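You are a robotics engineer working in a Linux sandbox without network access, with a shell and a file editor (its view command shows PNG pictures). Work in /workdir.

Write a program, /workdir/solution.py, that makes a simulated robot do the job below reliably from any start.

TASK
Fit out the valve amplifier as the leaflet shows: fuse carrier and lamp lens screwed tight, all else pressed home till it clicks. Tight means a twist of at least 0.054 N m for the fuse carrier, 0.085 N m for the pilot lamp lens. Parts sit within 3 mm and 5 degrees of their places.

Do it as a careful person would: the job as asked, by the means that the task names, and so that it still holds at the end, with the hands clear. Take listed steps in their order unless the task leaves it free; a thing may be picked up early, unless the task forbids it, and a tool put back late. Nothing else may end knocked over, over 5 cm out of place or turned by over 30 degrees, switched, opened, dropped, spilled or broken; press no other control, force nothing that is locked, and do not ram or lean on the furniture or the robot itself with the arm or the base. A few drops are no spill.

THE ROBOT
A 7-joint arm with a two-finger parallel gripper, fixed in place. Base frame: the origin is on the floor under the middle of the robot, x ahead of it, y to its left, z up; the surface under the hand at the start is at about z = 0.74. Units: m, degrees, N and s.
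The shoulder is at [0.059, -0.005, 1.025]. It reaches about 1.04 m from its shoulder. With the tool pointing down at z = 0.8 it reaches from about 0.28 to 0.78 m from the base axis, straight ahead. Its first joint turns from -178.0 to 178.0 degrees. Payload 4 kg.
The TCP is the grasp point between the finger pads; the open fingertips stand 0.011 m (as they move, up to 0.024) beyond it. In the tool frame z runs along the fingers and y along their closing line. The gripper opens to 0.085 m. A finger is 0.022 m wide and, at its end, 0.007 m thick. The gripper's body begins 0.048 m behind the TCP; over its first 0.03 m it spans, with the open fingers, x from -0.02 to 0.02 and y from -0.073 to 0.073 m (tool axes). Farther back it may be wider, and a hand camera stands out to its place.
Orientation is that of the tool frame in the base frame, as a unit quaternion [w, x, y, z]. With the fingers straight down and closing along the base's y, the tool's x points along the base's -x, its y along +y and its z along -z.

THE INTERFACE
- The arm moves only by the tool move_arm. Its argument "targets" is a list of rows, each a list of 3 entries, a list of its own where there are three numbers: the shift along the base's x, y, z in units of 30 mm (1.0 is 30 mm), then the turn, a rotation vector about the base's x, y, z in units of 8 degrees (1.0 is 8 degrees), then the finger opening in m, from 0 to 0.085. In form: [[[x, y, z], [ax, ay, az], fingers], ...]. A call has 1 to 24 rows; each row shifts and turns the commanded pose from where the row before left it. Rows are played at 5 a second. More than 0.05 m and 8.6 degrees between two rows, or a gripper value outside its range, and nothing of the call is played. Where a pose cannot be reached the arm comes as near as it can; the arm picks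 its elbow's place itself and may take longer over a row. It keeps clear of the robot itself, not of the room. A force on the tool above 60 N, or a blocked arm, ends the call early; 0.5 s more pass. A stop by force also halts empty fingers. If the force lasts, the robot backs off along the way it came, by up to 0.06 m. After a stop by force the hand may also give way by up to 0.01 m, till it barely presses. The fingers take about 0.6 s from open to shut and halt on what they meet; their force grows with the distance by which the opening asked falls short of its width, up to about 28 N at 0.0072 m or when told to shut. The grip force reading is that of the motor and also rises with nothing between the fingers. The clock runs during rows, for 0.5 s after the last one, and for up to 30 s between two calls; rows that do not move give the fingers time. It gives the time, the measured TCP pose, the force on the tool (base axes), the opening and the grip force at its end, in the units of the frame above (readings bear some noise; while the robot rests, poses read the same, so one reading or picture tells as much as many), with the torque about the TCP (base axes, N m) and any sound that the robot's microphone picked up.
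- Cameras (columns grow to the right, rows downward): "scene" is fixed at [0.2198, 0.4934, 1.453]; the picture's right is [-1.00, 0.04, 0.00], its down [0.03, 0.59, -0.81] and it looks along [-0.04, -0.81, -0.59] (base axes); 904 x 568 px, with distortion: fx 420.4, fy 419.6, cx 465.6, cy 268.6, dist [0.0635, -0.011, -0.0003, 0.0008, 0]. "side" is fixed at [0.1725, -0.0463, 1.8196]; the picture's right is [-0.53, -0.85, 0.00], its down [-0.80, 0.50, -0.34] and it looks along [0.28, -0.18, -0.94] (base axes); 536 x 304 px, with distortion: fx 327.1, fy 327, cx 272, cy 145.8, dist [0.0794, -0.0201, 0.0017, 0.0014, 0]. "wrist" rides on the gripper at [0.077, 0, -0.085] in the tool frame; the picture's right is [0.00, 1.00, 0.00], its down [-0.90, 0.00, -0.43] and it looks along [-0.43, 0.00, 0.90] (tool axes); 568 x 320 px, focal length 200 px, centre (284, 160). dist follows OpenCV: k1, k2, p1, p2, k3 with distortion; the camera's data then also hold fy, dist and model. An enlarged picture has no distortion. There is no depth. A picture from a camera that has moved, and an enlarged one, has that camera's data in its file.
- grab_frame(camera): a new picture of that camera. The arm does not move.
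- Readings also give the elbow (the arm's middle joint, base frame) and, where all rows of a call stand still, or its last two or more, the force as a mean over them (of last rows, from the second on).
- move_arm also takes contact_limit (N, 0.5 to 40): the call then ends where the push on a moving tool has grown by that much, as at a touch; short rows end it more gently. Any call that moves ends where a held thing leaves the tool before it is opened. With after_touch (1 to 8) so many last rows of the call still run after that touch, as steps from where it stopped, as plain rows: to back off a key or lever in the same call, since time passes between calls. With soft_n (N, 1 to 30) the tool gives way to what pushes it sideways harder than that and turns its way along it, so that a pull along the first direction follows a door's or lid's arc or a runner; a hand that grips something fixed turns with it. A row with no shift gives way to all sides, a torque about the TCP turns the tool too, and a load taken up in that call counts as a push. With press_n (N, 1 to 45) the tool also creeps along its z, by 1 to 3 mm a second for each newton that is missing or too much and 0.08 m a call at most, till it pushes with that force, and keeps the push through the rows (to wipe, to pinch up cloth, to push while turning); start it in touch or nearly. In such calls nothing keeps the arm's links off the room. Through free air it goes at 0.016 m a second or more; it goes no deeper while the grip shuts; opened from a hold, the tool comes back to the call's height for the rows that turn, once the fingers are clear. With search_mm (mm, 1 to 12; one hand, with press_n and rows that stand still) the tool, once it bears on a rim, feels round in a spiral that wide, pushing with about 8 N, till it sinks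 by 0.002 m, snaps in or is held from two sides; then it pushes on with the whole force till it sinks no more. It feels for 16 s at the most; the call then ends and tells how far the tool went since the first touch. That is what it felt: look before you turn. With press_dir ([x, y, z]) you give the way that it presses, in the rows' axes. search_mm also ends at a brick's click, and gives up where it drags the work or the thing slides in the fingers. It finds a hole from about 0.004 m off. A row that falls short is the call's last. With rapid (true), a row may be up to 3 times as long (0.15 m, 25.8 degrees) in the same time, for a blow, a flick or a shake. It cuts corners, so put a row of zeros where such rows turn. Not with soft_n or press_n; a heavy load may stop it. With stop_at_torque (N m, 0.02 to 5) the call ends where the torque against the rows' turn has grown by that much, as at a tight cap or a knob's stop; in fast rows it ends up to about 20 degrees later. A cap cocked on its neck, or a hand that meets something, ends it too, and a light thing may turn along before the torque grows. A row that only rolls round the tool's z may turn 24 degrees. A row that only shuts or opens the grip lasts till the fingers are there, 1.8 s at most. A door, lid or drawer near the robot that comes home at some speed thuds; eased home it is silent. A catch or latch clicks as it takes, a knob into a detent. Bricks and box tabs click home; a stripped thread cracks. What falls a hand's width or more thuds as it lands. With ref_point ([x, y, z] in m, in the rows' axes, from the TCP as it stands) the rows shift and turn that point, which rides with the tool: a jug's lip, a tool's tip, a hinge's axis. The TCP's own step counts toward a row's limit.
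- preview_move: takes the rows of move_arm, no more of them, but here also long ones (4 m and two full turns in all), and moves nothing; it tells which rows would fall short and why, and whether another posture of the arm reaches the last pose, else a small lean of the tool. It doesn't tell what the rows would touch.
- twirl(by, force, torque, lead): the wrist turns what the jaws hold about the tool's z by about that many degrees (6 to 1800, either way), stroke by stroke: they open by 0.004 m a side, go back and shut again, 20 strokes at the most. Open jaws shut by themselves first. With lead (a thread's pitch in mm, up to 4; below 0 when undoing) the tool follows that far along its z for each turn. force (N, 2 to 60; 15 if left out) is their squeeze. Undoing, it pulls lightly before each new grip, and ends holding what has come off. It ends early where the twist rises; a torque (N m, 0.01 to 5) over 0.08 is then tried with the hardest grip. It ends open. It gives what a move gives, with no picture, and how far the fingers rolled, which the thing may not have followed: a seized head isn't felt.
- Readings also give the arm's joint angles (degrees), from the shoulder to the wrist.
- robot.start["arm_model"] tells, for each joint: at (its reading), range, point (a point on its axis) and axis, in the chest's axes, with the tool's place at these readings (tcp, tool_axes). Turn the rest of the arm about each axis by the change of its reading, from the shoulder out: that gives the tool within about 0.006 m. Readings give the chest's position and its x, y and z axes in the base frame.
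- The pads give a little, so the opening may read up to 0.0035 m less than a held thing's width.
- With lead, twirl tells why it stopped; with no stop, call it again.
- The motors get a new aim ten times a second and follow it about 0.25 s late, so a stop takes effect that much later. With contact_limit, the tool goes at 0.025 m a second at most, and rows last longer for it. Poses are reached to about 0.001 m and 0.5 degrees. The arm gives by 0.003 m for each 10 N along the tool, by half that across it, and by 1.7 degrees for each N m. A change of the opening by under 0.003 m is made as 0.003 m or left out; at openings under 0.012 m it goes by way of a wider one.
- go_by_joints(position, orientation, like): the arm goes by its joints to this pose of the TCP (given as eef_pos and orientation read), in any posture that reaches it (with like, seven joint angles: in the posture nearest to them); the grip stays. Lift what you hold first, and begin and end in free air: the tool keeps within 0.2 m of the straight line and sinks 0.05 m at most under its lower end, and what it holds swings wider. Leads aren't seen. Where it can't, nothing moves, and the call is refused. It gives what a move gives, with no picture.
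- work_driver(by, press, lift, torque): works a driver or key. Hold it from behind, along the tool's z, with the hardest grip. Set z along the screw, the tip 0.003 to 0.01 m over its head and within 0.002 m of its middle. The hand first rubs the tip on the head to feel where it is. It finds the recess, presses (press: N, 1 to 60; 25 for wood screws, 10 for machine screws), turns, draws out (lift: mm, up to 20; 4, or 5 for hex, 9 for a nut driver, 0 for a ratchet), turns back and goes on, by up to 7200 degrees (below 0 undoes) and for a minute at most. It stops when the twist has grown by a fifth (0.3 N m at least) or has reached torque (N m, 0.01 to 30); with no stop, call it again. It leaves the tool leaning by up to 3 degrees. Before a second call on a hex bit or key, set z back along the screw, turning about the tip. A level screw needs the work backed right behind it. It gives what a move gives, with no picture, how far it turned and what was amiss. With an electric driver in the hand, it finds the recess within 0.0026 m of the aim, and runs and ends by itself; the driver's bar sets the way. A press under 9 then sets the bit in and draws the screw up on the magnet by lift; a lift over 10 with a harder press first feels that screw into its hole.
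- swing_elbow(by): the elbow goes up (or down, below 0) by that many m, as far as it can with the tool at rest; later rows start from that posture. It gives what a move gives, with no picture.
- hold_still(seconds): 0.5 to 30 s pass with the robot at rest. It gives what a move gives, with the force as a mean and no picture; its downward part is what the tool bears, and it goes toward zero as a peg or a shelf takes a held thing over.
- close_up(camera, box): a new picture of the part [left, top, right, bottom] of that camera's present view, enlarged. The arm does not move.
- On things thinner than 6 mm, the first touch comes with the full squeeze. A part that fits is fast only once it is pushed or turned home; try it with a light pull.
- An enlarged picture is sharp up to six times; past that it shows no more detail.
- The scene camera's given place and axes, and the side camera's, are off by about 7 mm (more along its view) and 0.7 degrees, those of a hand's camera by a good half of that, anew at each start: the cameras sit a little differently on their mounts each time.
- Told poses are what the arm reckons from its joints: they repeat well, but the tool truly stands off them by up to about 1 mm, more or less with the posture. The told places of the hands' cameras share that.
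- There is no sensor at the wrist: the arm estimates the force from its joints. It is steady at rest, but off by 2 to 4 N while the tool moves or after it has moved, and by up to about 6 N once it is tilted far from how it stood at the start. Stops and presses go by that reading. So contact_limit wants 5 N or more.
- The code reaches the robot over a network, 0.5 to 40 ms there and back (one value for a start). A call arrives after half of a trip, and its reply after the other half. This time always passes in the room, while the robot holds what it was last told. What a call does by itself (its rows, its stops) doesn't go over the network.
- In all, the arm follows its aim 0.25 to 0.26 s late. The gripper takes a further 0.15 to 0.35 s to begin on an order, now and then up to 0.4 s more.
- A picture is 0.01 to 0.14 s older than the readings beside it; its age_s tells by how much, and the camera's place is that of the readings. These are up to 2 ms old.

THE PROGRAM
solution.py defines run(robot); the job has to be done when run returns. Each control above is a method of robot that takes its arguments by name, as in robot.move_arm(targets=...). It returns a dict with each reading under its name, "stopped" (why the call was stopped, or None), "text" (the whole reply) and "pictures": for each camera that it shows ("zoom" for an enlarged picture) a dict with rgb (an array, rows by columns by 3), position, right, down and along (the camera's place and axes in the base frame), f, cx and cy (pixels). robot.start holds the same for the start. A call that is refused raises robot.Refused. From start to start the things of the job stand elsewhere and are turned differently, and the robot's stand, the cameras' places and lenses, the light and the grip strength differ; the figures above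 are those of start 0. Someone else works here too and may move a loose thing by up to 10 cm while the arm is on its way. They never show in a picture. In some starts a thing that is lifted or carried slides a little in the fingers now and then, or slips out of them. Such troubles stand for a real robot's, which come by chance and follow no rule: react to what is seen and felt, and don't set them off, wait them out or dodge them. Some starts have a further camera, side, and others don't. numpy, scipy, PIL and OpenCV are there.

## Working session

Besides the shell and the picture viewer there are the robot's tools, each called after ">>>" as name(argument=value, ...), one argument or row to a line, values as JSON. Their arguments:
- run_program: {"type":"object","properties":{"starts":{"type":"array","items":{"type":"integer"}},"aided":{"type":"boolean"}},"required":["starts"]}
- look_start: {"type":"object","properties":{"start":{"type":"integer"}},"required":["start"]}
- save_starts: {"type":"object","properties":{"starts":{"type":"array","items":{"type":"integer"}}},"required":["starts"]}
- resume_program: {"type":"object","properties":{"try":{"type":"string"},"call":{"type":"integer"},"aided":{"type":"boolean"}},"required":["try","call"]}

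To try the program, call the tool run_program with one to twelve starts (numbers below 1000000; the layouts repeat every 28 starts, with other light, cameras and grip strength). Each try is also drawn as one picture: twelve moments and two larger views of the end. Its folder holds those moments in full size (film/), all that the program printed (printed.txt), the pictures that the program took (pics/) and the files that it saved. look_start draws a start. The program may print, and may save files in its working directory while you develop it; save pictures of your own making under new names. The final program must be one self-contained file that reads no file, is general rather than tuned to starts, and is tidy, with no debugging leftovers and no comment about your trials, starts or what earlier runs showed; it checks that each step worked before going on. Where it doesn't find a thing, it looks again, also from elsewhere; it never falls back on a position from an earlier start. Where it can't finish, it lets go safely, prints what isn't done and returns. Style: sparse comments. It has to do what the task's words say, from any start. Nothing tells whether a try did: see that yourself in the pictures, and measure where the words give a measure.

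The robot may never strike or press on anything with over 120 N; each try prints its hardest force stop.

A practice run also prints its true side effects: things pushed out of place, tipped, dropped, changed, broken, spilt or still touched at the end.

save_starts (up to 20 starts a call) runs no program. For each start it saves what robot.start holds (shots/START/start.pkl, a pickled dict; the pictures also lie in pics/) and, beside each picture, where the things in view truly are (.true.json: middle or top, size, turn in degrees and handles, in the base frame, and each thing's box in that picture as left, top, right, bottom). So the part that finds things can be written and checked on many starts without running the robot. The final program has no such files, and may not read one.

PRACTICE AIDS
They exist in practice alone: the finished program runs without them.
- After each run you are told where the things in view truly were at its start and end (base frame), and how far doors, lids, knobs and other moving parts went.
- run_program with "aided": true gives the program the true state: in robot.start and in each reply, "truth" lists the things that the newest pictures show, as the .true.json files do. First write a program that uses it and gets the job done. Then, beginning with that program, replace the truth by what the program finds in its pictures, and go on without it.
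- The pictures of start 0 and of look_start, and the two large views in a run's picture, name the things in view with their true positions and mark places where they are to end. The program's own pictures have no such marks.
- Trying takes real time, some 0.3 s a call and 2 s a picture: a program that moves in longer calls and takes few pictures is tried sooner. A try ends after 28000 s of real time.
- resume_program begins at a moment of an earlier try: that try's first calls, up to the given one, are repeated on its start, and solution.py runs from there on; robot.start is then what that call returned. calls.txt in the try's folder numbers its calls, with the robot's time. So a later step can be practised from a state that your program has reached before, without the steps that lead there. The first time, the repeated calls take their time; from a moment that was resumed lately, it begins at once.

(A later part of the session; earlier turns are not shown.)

```bash
cd /workdir; ls -la . src dev; wc -l src/*.py; cat src/a_math.py src/b_model.py
```

```text
.:
total 44
drwxr-xr-x 10 agent agent 4096 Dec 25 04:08 .
drwxr-xr-x 22 root  root  4096 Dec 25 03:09 ..
drwxr-xr-x 12 agent agent 4096 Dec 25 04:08 data
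drwxr-xr-x  3 agent agent 4096 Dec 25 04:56 dev
drwxr-xr-x  2 agent agent 4096 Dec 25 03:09 pics
drwxr-xr-x 27 agent agent 4096 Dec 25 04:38 runs
drwxr-xr-x 16 agent agent 4096 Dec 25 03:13 shots
-rw-r--r--  1 agent agent 3128 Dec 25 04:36 solution.py
drwxr-xr-x  2 agent agent 4096 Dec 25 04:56 src
drwxr-xr-x  3 agent agent 4096 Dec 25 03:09 start0
drwxr-xr-x  3 agent agent 4096 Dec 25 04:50 tmp

dev:
total 152
drwxr-xr-x  3 agent agent 4096 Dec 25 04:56 .
drwxr-xr-x 10 agent agent 4096 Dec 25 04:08 ..
drwxr-xr-x  2 agent agent 4096 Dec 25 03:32 __pycache__
-rw-r--r--  1 agent agent 2912 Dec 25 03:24 ba0.py
-rw-r--r--  1 agent agent  282 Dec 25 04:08 cal0.pkl
-rw-r--r--  1 agent agent  282 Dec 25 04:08 cal1.pkl
-rw-r--r--  1 agent agent  282 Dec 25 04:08 cal10.pkl
-rw-r--r--  1 agent agent  282 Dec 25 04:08 cal12.pkl
-rw-r--r--  1 agent agent  282 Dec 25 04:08 cal13.pkl
-rw-r--r--  1 agent agent  282 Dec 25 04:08 cal2.pkl
-rw-r--r--  1 agent agent  282 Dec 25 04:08 cal4.pkl
-rw-r--r--  1 agent agent  282 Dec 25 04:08 cal6.pkl
-rw-r--r--  1 agent agent  282 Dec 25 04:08 cal8.pkl
-rw-r--r--  1 agent agent  282 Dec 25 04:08 cal9.pkl
-rw-r--r--  1 agent agent 4834 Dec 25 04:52 exp.py
-rw-r--r--  1 agent agent 3478 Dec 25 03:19 lib0.py
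-rw-r--r--  1 agent agent  595 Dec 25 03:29 load.py
-rw-r--r--  1 agent agent 2260 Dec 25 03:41 meas.py
-rw-r--r--  1 agent agent 1341 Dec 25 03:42 meas2.py
-rw-r--r--  1 agent agent  776 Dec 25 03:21 mont.py
-rw-r--r--  1 agent agent  702 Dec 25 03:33 t1.py
-rw-r--r--  1 agent agent 1420 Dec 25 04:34 t10.py
-rw-r--r--  1 agent agent  887 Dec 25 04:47 t11.py
-rw-r--r--  1 agent agent  884 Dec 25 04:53 t12.py
-rw-r--r--  1 agent agent 1468 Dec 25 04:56 t13.py
-rw-r--r--  1 agent agent 2032 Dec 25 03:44 t2.py
-rw-r--r--  1 agent agent  597 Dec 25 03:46 t3.py
-rw-r--r--  1 agent agent  389 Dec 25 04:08 t4.py
-rw-r--r--  1 agent agent 2328 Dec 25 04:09 t5.py
-rw-r--r--  1 agent agent  540 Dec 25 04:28 t6.py
-rw-r--r--  1 agent agent 1295 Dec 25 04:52 t7.py
-rw-r--r--  1 agent agent  561 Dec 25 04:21 t8.py
-rw-r--r--  1 agent agent 1006 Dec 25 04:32 t9.py
-rw-r--r--  1 agent agent 1133 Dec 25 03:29 t_cal.py
-rw-r--r--  1 agent agent 2016 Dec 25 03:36 t_cov.py
-rw-r--r--  1 agent agent  536 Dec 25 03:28 t_ik.py
-rw-r--r--  1 agent agent 1527 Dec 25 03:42 t_lay.py

src:
total 108
drwxr-xr-x  2 agent agent  4096 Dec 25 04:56 .
drwxr-xr-x 10 agent agent  4096 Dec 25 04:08 ..
-rw-r--r--  1 agent agent  1814 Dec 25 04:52 a_math.py
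-rw-r--r--  1 agent agent  9272 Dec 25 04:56 b_model.py
-rw-r--r--  1 agent agent  6797 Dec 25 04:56 c_arm.py
-rw-r--r--  1 agent agent  4677 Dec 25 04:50 c_world.py
-rw-r--r--  1 agent agent  6338 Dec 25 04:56 d_eyes.py
-rw-r--r--  1 agent agent  3373 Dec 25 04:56 d_move.py
-rw-r--r--  1 agent agent  6775 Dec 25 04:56 e_calib.py
-rw-r--r--  1 agent agent  5127 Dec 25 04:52 f_colour.py
-rw-r--r--  1 agent agent 13179 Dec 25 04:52 g_fit.py
-rw-r--r--  1 agent agent  9837 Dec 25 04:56 h_survey.py
-rw-r--r--  1 agent agent 10951 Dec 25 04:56 i_grasp.py
   69 src/a_math.py
  189 src/b_model.py
  150 src/c_arm.py
   87 src/c_world.py
  126 src/d_eyes.py
   81 src/d_move.py
  150 src/e_calib.py
   90 src/f_colour.py
  220 src/g_fit.py
  176 src/h_survey.py
  213 src/i_grasp.py
 1551 total
"""Fits out the valve amplifier in the order of its leaflet.

Everything is planned in the bench frame: origin on the floor under the middle of the chassis,
x to the right along its front, y toward the leaflet, z up. Lengths are in metres.
"""
import functools
import itertools
from dataclasses import dataclass, replace

import cv2
import numpy as np
from scipy import ndimage
from scipy.optimize import least_squares, milp
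from scipy.spatial.transform import Rotation

MM = 0.001
EX, EY, UP = np.eye(3)


class Trouble(Exception):
    """A step did not work out."""


def unit(v):
    v = np.asarray(v, float)
    return v / np.maximum(np.linalg.norm(v, axis=-1, keepdims=True), 1e-12)


def turn(axis, degrees):
    return Rotation.from_rotvec(unit(axis) * np.radians(np.asarray(degrees, float))[..., None]).as_matrix()


def rotvec(matrix):
    return np.degrees(Rotation.from_matrix(matrix).as_rotvec())


def heading(degrees):
    a = np.radians(degrees)
    return np.stack([np.cos(a), np.sin(a), np.zeros_like(a)], -1)


def bearing(v):
    return np.degrees(np.arctan2(v[..., 1], v[..., 0]))


def angle_between(a, b):
    return np.degrees(np.arccos(np.clip((unit(a) * unit(b)).sum(-1), -1, 1)))


def wrap(degrees):
    return (degrees + 180) % 360 - 180


def hand_axes(azimuth, lean=0.0):
    """Tool axes with the camera toward azimuth and the fingers leaning that way from straight down."""
    return turn(UP, azimuth) @ turn(EY, -np.asarray(lean, float)) @ np.diag([1.0, -1.0, -1.0])


def frame_along(axis):
    """Axes whose z is the given one."""
    a = unit(np.cross(axis, [0.31, 0.55, 0.775]))
    return np.stack([a, np.cross(axis, a), axis], -1)


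def slant(azimuth, tilt):
    tilt = np.radians(tilt)
    return heading(azimuth) * np.sin(tilt)[..., None] + UP * np.cos(tilt)[..., None]


# ---------------------------------------------------------------- the kit, in millimetres where whole

TABLE, BOARD, DECK = 0.740, 0.754, 0.804
DECK_HALF = (0.180, 0.105)
DIALS = np.array([[x, -0.072, DECK] for x in (-0.115, -0.067, -0.019, 0.029, 0.077)])

BLOCKS = {  # x, y and z ranges
    "table": (-665, 720, -420, 385, 690, 740),
    "board": (-428, 428, -154, 154, 730, 754),
    "chassis": (-180, 180, -105, 105, 750, 804),
    "rack": (-418, -230, -83, 33, 750, 768),
    "handle block": (233, 327, -43, 83, 750, 767),
    "bulb block": (368, 402, -33, 63, 750, 783),
    "big core": (-55, 23, 50, 91, 800, 863),
    "big bells": (-48, 16, 32, 106, 800, 856),
    "small core": (-146, -75, 50, 91, 800, 851),
    "small bells": (-138, -82, 36, 104, 800, 846),
    "wall": (-1500, 1500, 385, 600, 0, 2000),
    "shelf": (-1200, -675, -600, 400, 0, 2000),
}
POSTS = [(x / MM, -72, 4, 815) for x in DIALS[:, 0]] + [(x, -12, 12.5, 820) for x in (-118, -66, -14)]  # x, y, r, top
POSTS += [(46, -8, 16, 808.3), (112, -8, 16, 808.3), (66, 66, 16, 808.3), (124, -72, 8.5, 809), (122, 66, 9.5, 809)]

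FINISHES = {  # what a pixel counts for: as it is, if loose, dark, pale, orange; and the finish's shine
    "black": (-1.0, 1.0, 1.0, 0.0, -0.8, 0.0),
    "cream": (-0.8, 0.3, -0.2, 1.5, -0.3, 0.5),
    "steel": (-0.8, 0.3, 0.7, 1.5, -0.3, 0.85),
    "hollow": (-0.6, 0.3, 1.0, 1.0, -0.3, 0.0),
    "glass": (-0.8, 0.4, 1.4, 0.8, -0.3, 0.0),
    "getter": (-0.9, 0.5, 1.4, 0.8, -0.3, 0.4),
    "pins": (-0.2, 0.0, 0.6, 0.8, 0.3, 0.0),
    "mirror": (-0.4, 0.3, 0.6, 0.8, -0.2, 1.0),
    "orange": (-1.0, 0.6, -0.3, 0.0, 1.8, 0.0),
}


@dataclass(eq=False)
class Kind:
    """A turned part."""
    name: str
    outline: tuple  # (height, radius, finish up to the next point), from the middle of the foot to the top
    mark: str  # the finish that tells it from others
    grips: tuple = ()  # ranges of height where the fingers may take it
    peg: float = 0  # length that goes into a hole
    rings: tuple = ()  # (height, radius) of discs seen through the glass

    def __post_init__(self):
        self.heights, self.radii = np.array([row[:2] for row in self.outline], float).T * MM
        self.length, self.radius, self.peg = self.heights.max(), self.radii.max(), self.peg * MM
        self.finishes = [row[2] for row in self.outline[:-1]]
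        self.sides = np.hypot(np.diff(self.heights), np.diff(self.radii))
        self.normals = np.c_[np.diff(self.heights), -np.diff(self.radii)] / self.sides[:, None]
        self.drums = []
        for a, b, r in zip(self.heights[:-1], self.heights[1:], np.maximum(self.radii[:-1], self.radii[1:])):
            if b > a and self.drums and abs(r - self.drums[-1][2]) < 1.2 * MM:
                self.drums[-1] = self.drums[-1][0], b, max(r, self.drums[-1][2])
            elif b > a:
                self.drums.append((a, b, r))

    def radius_at(self, height):
        return np.interp(height, self.heights[1:-1], self.radii[1:-1])


def knob(colour):
    outline = (0, 0, colour), (0, 12, colour), (3, 12, colour), (5, 9.4, colour), (19, 8.7, colour), (19, 0)
    return Kind(colour + " knob", outline, colour, ((5.5, 19),))


def rod(name, length, radius):
    return Kind(name, ((0, 0, "steel"), (0, radius, "steel"), (length, radius, "steel"), (length, 0)), "steel")


BULB = Kind("pilot bulb", ((0, 0, "pins"), (0, 4, "pins"), (8, 4, "cream"), (8.5, 6, "cream"), (22, 6, "cream"),
                           (25.3, 3.6, "cream"), (25.7, 0)), "cream", ((9, 22),), 8)
FUSE = Kind("fuse carrier", ((0, 0, "steel"), (1.3, 3.1, "steel"), (27.5, 3.2, "black"), (27.5, 9.2, "black"),
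                             (43.6, 9.2, "black"), (43.6, 0)), "black", ((28, 43.5),), 27)
LENS = Kind("lamp lens", ((0, 0, "hollow"), (0, 12.3, "mirror"), (17, 12.3, "mirror"), (17, 11.2, "orange"),
                          (24, 11.2, "orange"), (28.3, 8, "orange"), (30, 0)), "orange", ((0.5, 16.5),))
CREAM_KNOB, BLACK_KNOB = knob("cream"), knob("black")
SMALL = Kind("small valve", ((0, 0, "pins"), (0, 6.3, "pins"), (6, 6.3, "pins"), (7, 10.4, "glass"),
                             (44, 10.4, "getter"), (48, 10.1, "getter"), (53, 5.8, "getter"), (55, 0)),
             "getter", ((8, 47),), 6, ((14, 8), (39.5, 8)))
SHIELD = Kind("valve shield", ((0, 0, "hollow"), (0, 13.9, "steel"), (58.5, 13.9, "steel"), (60, 12, "steel"),
                               (60, 5.5, "black"), (60, 0)), "steel", ((1, 58),))
OCTAL = (0, 0, "pins"), (0, 3.7, "pins"), (3.5, 3.7, "pins"), (3.5, 9.7, "pins")
POWER = Kind("power valve", (*OCTAL, (12.5, 9.7, "black"), (12.5, 15.9, "black"), (31, 15.9, "black"),
                             (31, 14.5, "glass"), (67.5, 14.5, "getter"), (73, 14, "getter"), (80, 8.5, "getter"),
                             (83, 0)), "black", ((13, 30.5), (31.5, 71)), 12.5, ((39.5, 12), (67, 12)))
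RECTIFIER = Kind("rectifier", (*OCTAL, (12.5, 9.7, "orange"), (12.5, 15.9, "orange"), (30.5, 15.9, "orange"),
                               (30.5, 14.5, "glass"), (39, 15.5, "glass"), (61, 19.5, "glass"), (71, 17.5, "glass"),
                               (80, 13, "glass"), (85.5, 12.6, "getter"), (91, 12.3, "getter"), (95, 7.5, "getter"),
                               (97, 0)), "orange", ((13, 30), (56, 66), (80, 91)), 12.5, ((39.5, 12), (75, 12)))
BAR, LEG, PEG = rod("bar", 70, 6), rod("leg", 42, 6), rod("peg", 10, 3.7)
HANDLE = Kind("handle", rod("", 68, 51).outline, "steel", peg=10)
BAR_HEIGHT, LEG_SPREAD = 0.0625, 0.045


@dataclass(eq=False)
class Part:
    kind: Kind
    foot: np.ndarray
    frame: np.ndarray  # its z runs from foot to top; a handle's bar lies along its y
    score: float = 0.0

    @classmethod
    def about(cls, kind, middle, axis, score=0.0):
        return cls(kind, middle - axis * kind.length / 2, frame_along(axis), score)

    @property
    def axis(self):
        return self.frame[:, 2]

    @property
    def middle(self):
        return self.at(self.kind.length / 2)

    def at(self, height):
        return self.foot + np.asarray(height)[..., None] * self.axis

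    def carried(self, p, r):
        """The part as it lies when the frame that it is given in takes that pose."""
        return Part(self.kind, p + r @ self.foot, r @ self.frame, self.score)

    def seen_from(self, p, r):
        return self.carried(-p @ r, r.T)

    def moved(self, shift, spin=(0, 0, 0)):
        r = Rotation.from_rotvec(spin).as_matrix()
        return self.carried(self.middle + shift - r @ self.middle, r)

    def pieces(self):
        """The turned parts that it consists of."""
        if self.kind is not HANDLE:
            return [self]
        pieces = [Part.about(BAR, BAR_HEIGHT * UP, EY)]
        pieces += [Part(kind, np.array([0, y, z]), np.eye(3)) for y in (-LEG_SPREAD, LEG_SPREAD)
                   for kind, z in ((LEG, HANDLE.peg), (PEG, 0))]
        return [piece.carried(self.foot, self.frame) for piece in pieces]

    def drums(self):
        stretch = {BAR: 0.016}
        return [(piece.at((a + b) / 2), piece.axis, (b - a) / 2 + stretch.get(piece.kind, 0), radius)
                for piece in self.pieces() for a, b, radius in piece.kind.drums]

    def skin(self, spacing=0.005):
        """Points on its surface."""
        points = []
        for piece in self.pieces():
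            kind = piece.kind
            heights = np.r_[kind.heights + 1e-6, kind.heights - 1e-6, np.arange(0, kind.length, spacing)]
            heights = np.unique(heights.clip(0, kind.length))
            ring = heading(np.arange(0, 360, 30)) @ piece.frame.T
            points.append(piece.at(heights)[:, None] + kind.radius_at(heights)[:, None, None] * ring)
        return np.vstack(points).reshape(-1, 3)


def upright(kind, x, y, z):
    return Part(kind, np.array([x, y, z]) * MM, np.eye(3))


HOLDERS = [upright(BULB, 385, -15, 775), upright(FUSE, 385, 45, 756)]
HOLDERS += [upright(kind, x, y, z) for x in (-258, -324, -390)
            for kind, y, z in ((SMALL, -64, 762), (POWER, 6, 755.5), (RECTIFIER, 6, 755.5))]
HOLDERS += [upright(HANDLE, x, 20, 758) for x in (250, 310)]


@dataclass(eq=False)
class Seat:
    label: str
    home: Part
    rim: float  # height of the foot where a part that is off centre is held up
    clear: float  # height of the foot over all that stands on the seat
    torque: float = 0  # to screw it with


SEATS = [Seat("PILOT", upright(BULB, 124, -72, 801), 0.809, 0.809),
         Seat("FUSE", upright(FUSE, 122, 66, 782), 0.809, 0.809, 0.08),
         Seat("PILOT", upright(LENS, 124, -72, 804), 0.811, 0.827, 0.12)]
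SEATS += [Seat(f"dial {i + 1}", upright(BLACK_KNOB if 0 < i < 4 else CREAM_KNOB, x / MM, -72, 806), 0.815, 0.815)
          for i, x in enumerate(DIALS[:, 0])]
SEATS += [Seat(f"ECC83 {i + 1}", upright(kind, x, -12, z), rim, clear)
          for kind, z, rim, clear in ((SMALL, 805, 0.814, 0.820), (SHIELD, 804, 0.820, 0.860))
          for i, x in enumerate((-118, -66, -14))]
SEATS += [Seat(label, upright(kind, x, y, 796), 0.8083, 0.8083) for label, kind, x, y in
          (("5Y3", RECTIFIER, 66, 66), ("left 6V6", POWER, 46, -8), ("right 6V6", POWER, 112, -8))]
SEATS += [Seat(side + " grommets", upright(HANDLE, x, 0, 796), 0.806, 0.806)
          for side, x in (("left", -166), ("right", 166))]
```

```bash
cd /workdir; cat src/c_arm.py src/c_world.py src/d_move.py
```

```text
# ---------------------------------------------------------------- arm

UPPER_ARM, FOREARM, WRIST_TO_TCP = 0.4208, 0.3144, 0.3095
JOINT_LOW = np.array([-175, -126, -175, 2, -175, -117, -175])
JOINT_HIGH = np.array([175, 126, 175, 145, 175, 117, 175])
JOINT_MARGIN = np.array([15, 10, 10, 12, 12, 6, 12])
FLANGE = np.diag([-1.0, -1.0, 1.0])
FULL_OPEN = 0.085
STILL = np.zeros(3), np.zeros(3)


class Kinematics:
    """The arm as a shoulder, an elbow and a wrist, in the bench frame."""

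    def __init__(self, shoulder, yaw):
        self.shoulder = shoulder
        self.base = turn(UP, yaw)

    def forward(self, q):
        r = self.base @ turn(UP, q[..., 0]) @ turn(EY, q[..., 1]) @ turn(UP, -q[..., 2])
        p = self.shoulder + UPPER_ARM * r[..., 2]
        r = r @ turn(EY, q[..., 3])
        p = p + FOREARM * r[..., 2]
        r = r @ turn(UP, -q[..., 4]) @ turn(EY, q[..., 5]) @ turn(UP, -q[..., 6]) @ FLANGE
        return p + WRIST_TO_TCP * r[..., 2], r

    def elbow(self, q):
        return self.shoulder + UPPER_ARM * (self.base @ turn(UP, q[..., 0]) @ turn(EY, q[..., 1]))[..., 2]

    def inverse(self, p, r, swivel=0.0):
        """Joint angles for poses, and by how many degrees they keep inside the usable range."""
        w = (p - WRIST_TO_TCP * r[..., 2] - self.shoulder) @ self.base
        r = self.base.T @ r
        d = np.linalg.norm(w, axis=-1)
        bend = (d ** 2 - UPPER_ARM ** 2 - FOREARM ** 2) / (2 * UPPER_ARM * FOREARM)
        q4 = np.arccos(np.clip(bend, -1, 1))
        lift = np.arctan2(FOREARM * np.sin(q4), UPPER_ARM + FOREARM * np.cos(q4))
        q2 = np.degrees(np.arccos(w[..., 2] / d) - lift)
        upper = turn(w, np.full(d.shape, swivel)) @ turn(UP, bearing(w)) @ turn(EY, q2)
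        side = np.where(q2 < 0, -1.0, 1.0)
        q1 = np.arctan2(side * upper[..., 1, 2], side * upper[..., 0, 2])
        q2 = side * np.arccos(np.clip(upper[..., 2, 2], -1, 1))
        q3 = -np.arctan2(side * upper[..., 2, 1], -side * upper[..., 2, 0])
        hand = np.swapaxes(upper @ turn(EY, np.degrees(q4)), -1, -2) @ r @ FLANGE
        side = np.where(hand[..., 0, 2] < -0.2 * np.abs(hand[..., 1, 2]), -1.0, 1.0)
        q5 = -np.arctan2(side * hand[..., 1, 2], side * hand[..., 0, 2])
        q6 = side * np.arccos(np.clip(hand[..., 2, 2], -1, 1))
        q7 = -np.arctan2(side * hand[..., 2, 1], -side * hand[..., 2, 0])
        q = np.degrees(np.stack([q1, q2, q3, q4, q5, q6, q7], -1))
        room = (np.minimum(q - JOINT_LOW, JOINT_HIGH - q) - JOINT_MARGIN).min(-1)
        return q, room - 100 * np.maximum(bend - 1, 0)

    def room(self, p, r):
        return self.inverse(p, r)[1]


class Arm:
    """The robot's controls, with poses in the bench frame."""

    def __init__(self, robot):
        self.robot = robot
        self.reading = robot.start
        self.opening = FULL_OPEN
        self.snapped = False
        self.origin, self.axes = np.zeros(3), np.eye(3)
        self.aim = self.p, self.r
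        self.set_bench(np.zeros(3), 0.0)

    def set_bench(self, origin, yaw):
        p, r = self.origin + self.axes @ self.aim[0], self.axes @ self.aim[1]
        self.origin, self.yaw, self.axes = np.asarray(origin, float), yaw, turn(UP, yaw)
        self.aim = (p - self.origin) @ self.axes, self.axes.T @ r
        start = self.robot.start
        points = np.array(start["arm_model"]["point"])
        shoulder = np.array(start["chest position"]) + [points[0, 0], points[0, 1], points[1, 2]]
        self.kin = Kinematics((shoulder - self.origin) @ self.axes, -yaw)

    @property
    def p(self):
        return (np.array(self.reading["eef_pos"]) - self.origin) @ self.axes

    @property
    def r(self):
        return self.axes.T @ Rotation.from_quat(np.roll(self.reading["orientation"], -1)).as_matrix()

    @property
    def q(self):
        return np.array(self.reading["joint angles"])

    @property
    def force(self):
        return np.array(self.reading.get("mean force", self.reading["force"])) @ self.axes

    @property
    def width(self):
        return self.reading["width"]

    def call(self, name, **arguments):
        self.reading = getattr(self.robot, name)(**arguments)
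        self.snapped |= any(line.startswith("heard") and "snap" in line for line in self.reading["text"].split("\n"))
        self.aim = self.p, self.r
        return self.reading

    def play(self, steps, **options):
        """Plays (shift, turn) steps from the commanded pose; tells why they ended early, if they did."""
        for i in range(0, len(steps), 24):
            p, r = self.aim
            rows = []
            for shift, spin in steps[i:i + 24]:
                rows.append([(self.axes @ shift / 0.03).tolist(), (self.axes @ spin / 8).tolist(), float(self.opening)])
                p, r = p + shift, Rotation.from_rotvec(spin, degrees=True).as_matrix() @ r
            reply = self.call("move_arm", targets=rows, **options)
            if "left the tool" in reply["text"]:
                raise Trouble("the part slipped out")
            if reply["stopped"] or "out of reach" in reply["text"]:
                return reply["stopped"] or "out of reach"
            if "press_n" not in options:
                self.aim = p, r
        return None

    def follow(self, poses, step=0.045, rest=1, **options):
        """Goes through the poses in straight pieces, easing in and out."""
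        ps, rs = (np.array(x) for x in zip(self.aim, *poses))
        spins = rotvec(rs[1:] @ np.swapaxes(rs[:-1], 1, 2))
        cost = np.maximum(np.linalg.norm(np.diff(ps, axis=0), axis=1) / step, np.linalg.norm(spins, axis=1) / 8.2)
        marks = np.r_[0, np.cumsum(cost + 1e-9)]
        paces = np.r_[0.5, np.ones(int(marks[-1])), 0.5] if marks[-1] > 0.5 else np.ones(1)
        steps, p, r = [], ps[0], rs[0]
        for s in np.cumsum(paces) / paces.sum() * marks[-1]:
            i = min(np.searchsorted(marks, s) - 1, len(cost) - 1)
            t = (s - marks[i]) / (marks[i + 1] - marks[i])
            p_next = ps[i] + t * (ps[i + 1] - ps[i])
            r_next = Rotation.from_rotvec(t * spins[i], degrees=True).as_matrix() @ rs[i]
            steps.append((p_next - p, rotvec(r_next @ r.T)))
            p, r = p_next, r_next
        return self.play(steps + [STILL] * rest, **options)

    def line(self, p, r=None, **options):
        return self.follow([(p, self.aim[1] if r is None else r)], **options)

    def fingers(self, opening):
        self.opening = min(opening, FULL_OPEN)
        self.play([STILL])

    def by_joints(self, p, r):
        quaternion = np.roll(Rotation.from_matrix(self.axes @ r).as_quat(), 1)
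        return self.call("go_by_joints", position=(self.origin + self.axes @ p).tolist(),
                         orientation=quaternion.tolist(), like=self.kin.inverse(p, r)[0].tolist())


# ---------------------------------------------------------------- what is in the way


def tip_reach(opening):
    """How far the fingertips stand beyond the TCP."""
    return np.sqrt(0.0575 ** 2 - (0.037 - (0.0854 - opening) / 2) ** 2) - 0.033


@functools.lru_cache(maxsize=None)
def hand_balls(opening):
    """The hand as balls (x, y, z, radius) in the tool frame."""
    h, t = opening / 2 / MM, tip_reach(opening) / MM
    knuckle = np.interp(h, [0, 10, 42.7], [58, 61, 64.4]), np.interp(h, [0, 10, 42.7], [-67.5, -71, -90])
    finger = [(x, h + 3.5, t - z, 3.5) for x in (-7.5, 0, 7.5) for z in (3.5, 9, 15, 21, 27, 34)]
    finger += [(x, h + y, t - 0.5, 0.5) for x in (-10.5, 0, 10.5) for y in (0.5, 6.5)]
    finger += [(x, h + 9, t - z, 5) for x in (-3, 3) for z in (11, 19, 27, 35)]
    finger += [(x, h + y, t - 49.5, 8) for x in (-7.5, 7.5) for y in (9, 17, 25)]
    finger += [(x, y, z, 8) for x in (-7, 7) for y, z in np.linspace((h + 26, t - 50), knuckle, 4)[1:]]
    finger += [(x, y, z, 7) for x in (-12.5, 12.5) for y, z in np.linspace((h + 8, t - 47), (13, -78), 4)[:3]]
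    finger += [(x, 10, -59, 10) for x in (-9, 9)] + [(0, 24, -84, 20), (0, 46, -88, 15)]
    finger += [(60, 24, -150, 26), (82, 14, -102, 24)]
    body = [(0, 0, -110, 39), (0, 0, -135, 40), (-42, 0, -100, 19), (-42, 0, -116, 19), (52, 0, -112, 20)]
    body += [(0, 0, -z, 49) for z in (165, 200, 240, 275, 310)]
    return np.array(finger + [(x, -y, z, r) for x, y, z, r in finger] + body) * MM


def drum_distance(points, middle, axis, half, radius):
    local = points - middle.astype(points.dtype)
    along = local @ axis.astype(points.dtype)
    a = np.abs(along) - half
    b = np.sqrt(np.maximum(np.einsum("...i,...i", local, local) - along ** 2, 0)) - radius
    return np.hypot(np.maximum(a, 0), np.maximum(b, 0)) + np.minimum(np.maximum(a, b), 0)


def box_distance(points, middle, half, axes):
    d = np.abs((points - middle.astype(points.dtype)) @ axes.astype(points.dtype)) - half.astype(points.dtype)
    outside = np.maximum(d, 0)
    depth = np.minimum(np.maximum(np.maximum(d[:, 0], d[:, 1]), d[:, 2]), 0)
    return np.sqrt(np.einsum("ij,ij->i", outside, outside)) + depth


def distance_to(parts, points):
    return np.min([drum_distance(points, *drum) for part in parts for drum in part.drums()]
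                  or [np.ones(points.shape[:-1])], 0)


def box(ranges):
    low, high = np.reshape(ranges, (3, 2)).T * MM
    return (low + high) / 2, (high - low) / 2, np.eye(3)


class World:
    """Boxes and cylinders, with the distance to them."""

    def __init__(self):
        self.boxes = {name: box(ranges) for name, ranges in BLOCKS.items()}
        self.boxes["leaflet"] = np.array([0.015, 0.348, 0.810]), np.array([0.28, 0.175, 0.1]), turn(EX, 53.5)
        self.posts = [(np.array([x, y, DECK / MM]) * MM, UP, top * MM - DECK, radius * MM) for x, y, radius, top in POSTS]
        self.unseen = [box((-650, -150, -400, 400, 740, 855)), box((-700, 700, -400, 400, 740, 825))]
        self.fitted, self.loose, self.heaps = [], [], []

    def distance(self, points, reach=0.08, without=None, loose=True):
        """Distance from points to all that lies within reach of them."""
        flat = points.reshape(-1, 3).astype(np.float32)
        nearest = np.full(len(flat), reach, np.float32)
        if not len(flat):
            return nearest.reshape(points.shape[:-1])
        columns = np.ascontiguousarray(flat.T)
        low, high = columns.min(1), columns.max(1)
        parts = self.fitted + self.loose * loose
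        drums = self.posts + self.heaps * loose + [drum for part in parts if part is not without for drum in part.drums()]
        solids = [(box_distance, b, np.abs(b[2]) @ b[1]) for b in [*self.boxes.values()] + self.unseen * loose]
        solids += [(drum_distance, d, np.abs(d[1]) * d[2] + d[3]) for d in drums]
        for measure, solid, span in solids:
            first, last = solid[0] - span - reach, solid[0] + span + reach
            if (first < high).all() and (last > low).all():
                near = np.flatnonzero((columns[2] < last[2]) & (columns[0] > first[0]) & (columns[0] < last[0])
                                      & (columns[1] > first[1]) & (columns[1] < last[1]))
                nearest[near] = np.minimum(nearest[near], measure(flat[near], *solid))
        return nearest.reshape(points.shape[:-1])

    def clearance(self, p, r, balls, **options):
        """The least gap between the balls, riding with the tool, and the world, for each pose."""
        points = p[..., None, :] + balls[:, :3] @ np.swapaxes(r, -1, -2)
        return (self.distance(points, **options) - balls[:, 3]).min(-1)


# ---------------------------------------------------------------- getting about

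BERTH = 0.022


class Mover:
    """Takes the hand and its load from pose to pose, clear of the world."""

    def __init__(self, arm, world):
        self.arm, self.world = arm, world
        self.load = None

    def balls(self):
        hand = hand_balls(round(float(np.clip(self.arm.width, 0, FULL_OPEN)), 3))
        if self.load is None:
            return hand
        skin = self.load.skin(0.008)
        return np.vstack([hand, np.c_[skin, np.zeros(len(skin))]])

    def gaps(self, p, r, q):
        wrist = p - WRIST_TO_TCP * r[..., 2]
        forearm = np.linspace(wrist, self.arm.kin.elbow(q), 6, axis=-2)
        return np.minimum(self.world.clearance(p, r, self.balls()), self.world.distance(forearm).min(-1) - 0.05)

    def stations(self, p, r, q):
        """Poses over this one that a straight move reaches freely, with their joint angles."""
        kin = self.arm.kin
        inward = unit((kin.shoulder - p) * [1, 1, 0])
        found = [(0.0, p, q)]
        for lift in (0.03, 0.06, 0.10, 0.15, 0.21):
            for pull in (0, 0.35, 0.8, -0.5):
                line = np.linspace(p, p + lift * (UP + pull * inward), 9)
                rs = np.broadcast_to(r, (9, 3, 3))
                qs, room = kin.inverse(line, rs)
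                if room[-1] < min(0, room[0]) or np.abs(np.diff(qs, axis=0)).max() > 45:
                    continue
                gaps = self.gaps(line, rs, qs)
                if gaps.min() >= min(gaps[0], BERTH) - 1.5 * MM:
                    found.append((lift * np.hypot(1, pull), line[-1], q + qs[-1] - qs[0]))
                    break
        return found

    def sweep(self, corners):
        qs = np.vstack([np.linspace(a, b, int(np.abs(b - a).max() / 2.5) + 3) for a, b in itertools.pairwise(corners)])
        return (*self.arm.kin.forward(qs), qs)

    def route(self, p, r):
        arm, kin = self.arm, self.arm.kin
        rises, drops = self.stations(arm.p, arm.r, arm.q), self.stations(p, r, kin.inverse(p, r)[0])
        pairs = sorted(itertools.product(rises, drops), key=lambda pair: pair[0][0] + pair[1][0])
        for arch in (0, 0.08, 0.2):
            for (_, p0, q0), (_, p1, q1) in pairs:
                corners = [q0, q1]
                if arch:
                    turned = kin.forward((q0 + q1) / 2)[1]
                    middle, room = kin.inverse((p0 + p1) / 2 + arch * UP, turned)
                    if room < 0:
                        continue
                    corners.insert(1, middle)
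                ps, rs, qs = self.sweep(corners)
                if self.gaps(ps[::3], rs[::3], qs[::3]).min() >= BERTH and self.gaps(ps, rs, qs).min() >= BERTH:
                    ps += np.linspace(p0 - ps[0], p1 - ps[-1], len(ps))
                    return [(p0, arm.r), *zip(ps[1:-1], rs[1:-1]), (p1, r), (p, r)]
        return None

    def travel(self, p, r, rest=1):
        """Goes to the pose; False if there is no free way."""
        self.settle_elbow()
        path = self.route(p, r)
        if path is None:
            return False
        ended = self.arm.follow(path, rest=rest)
        if ended:
            raise Trouble("the arm was held up: " + ended)
        return True

    def settle_elbow(self):
        if abs(self.arm.q[2]) > 20:
            self.arm.call("swing_elbow", by=0.15)
```

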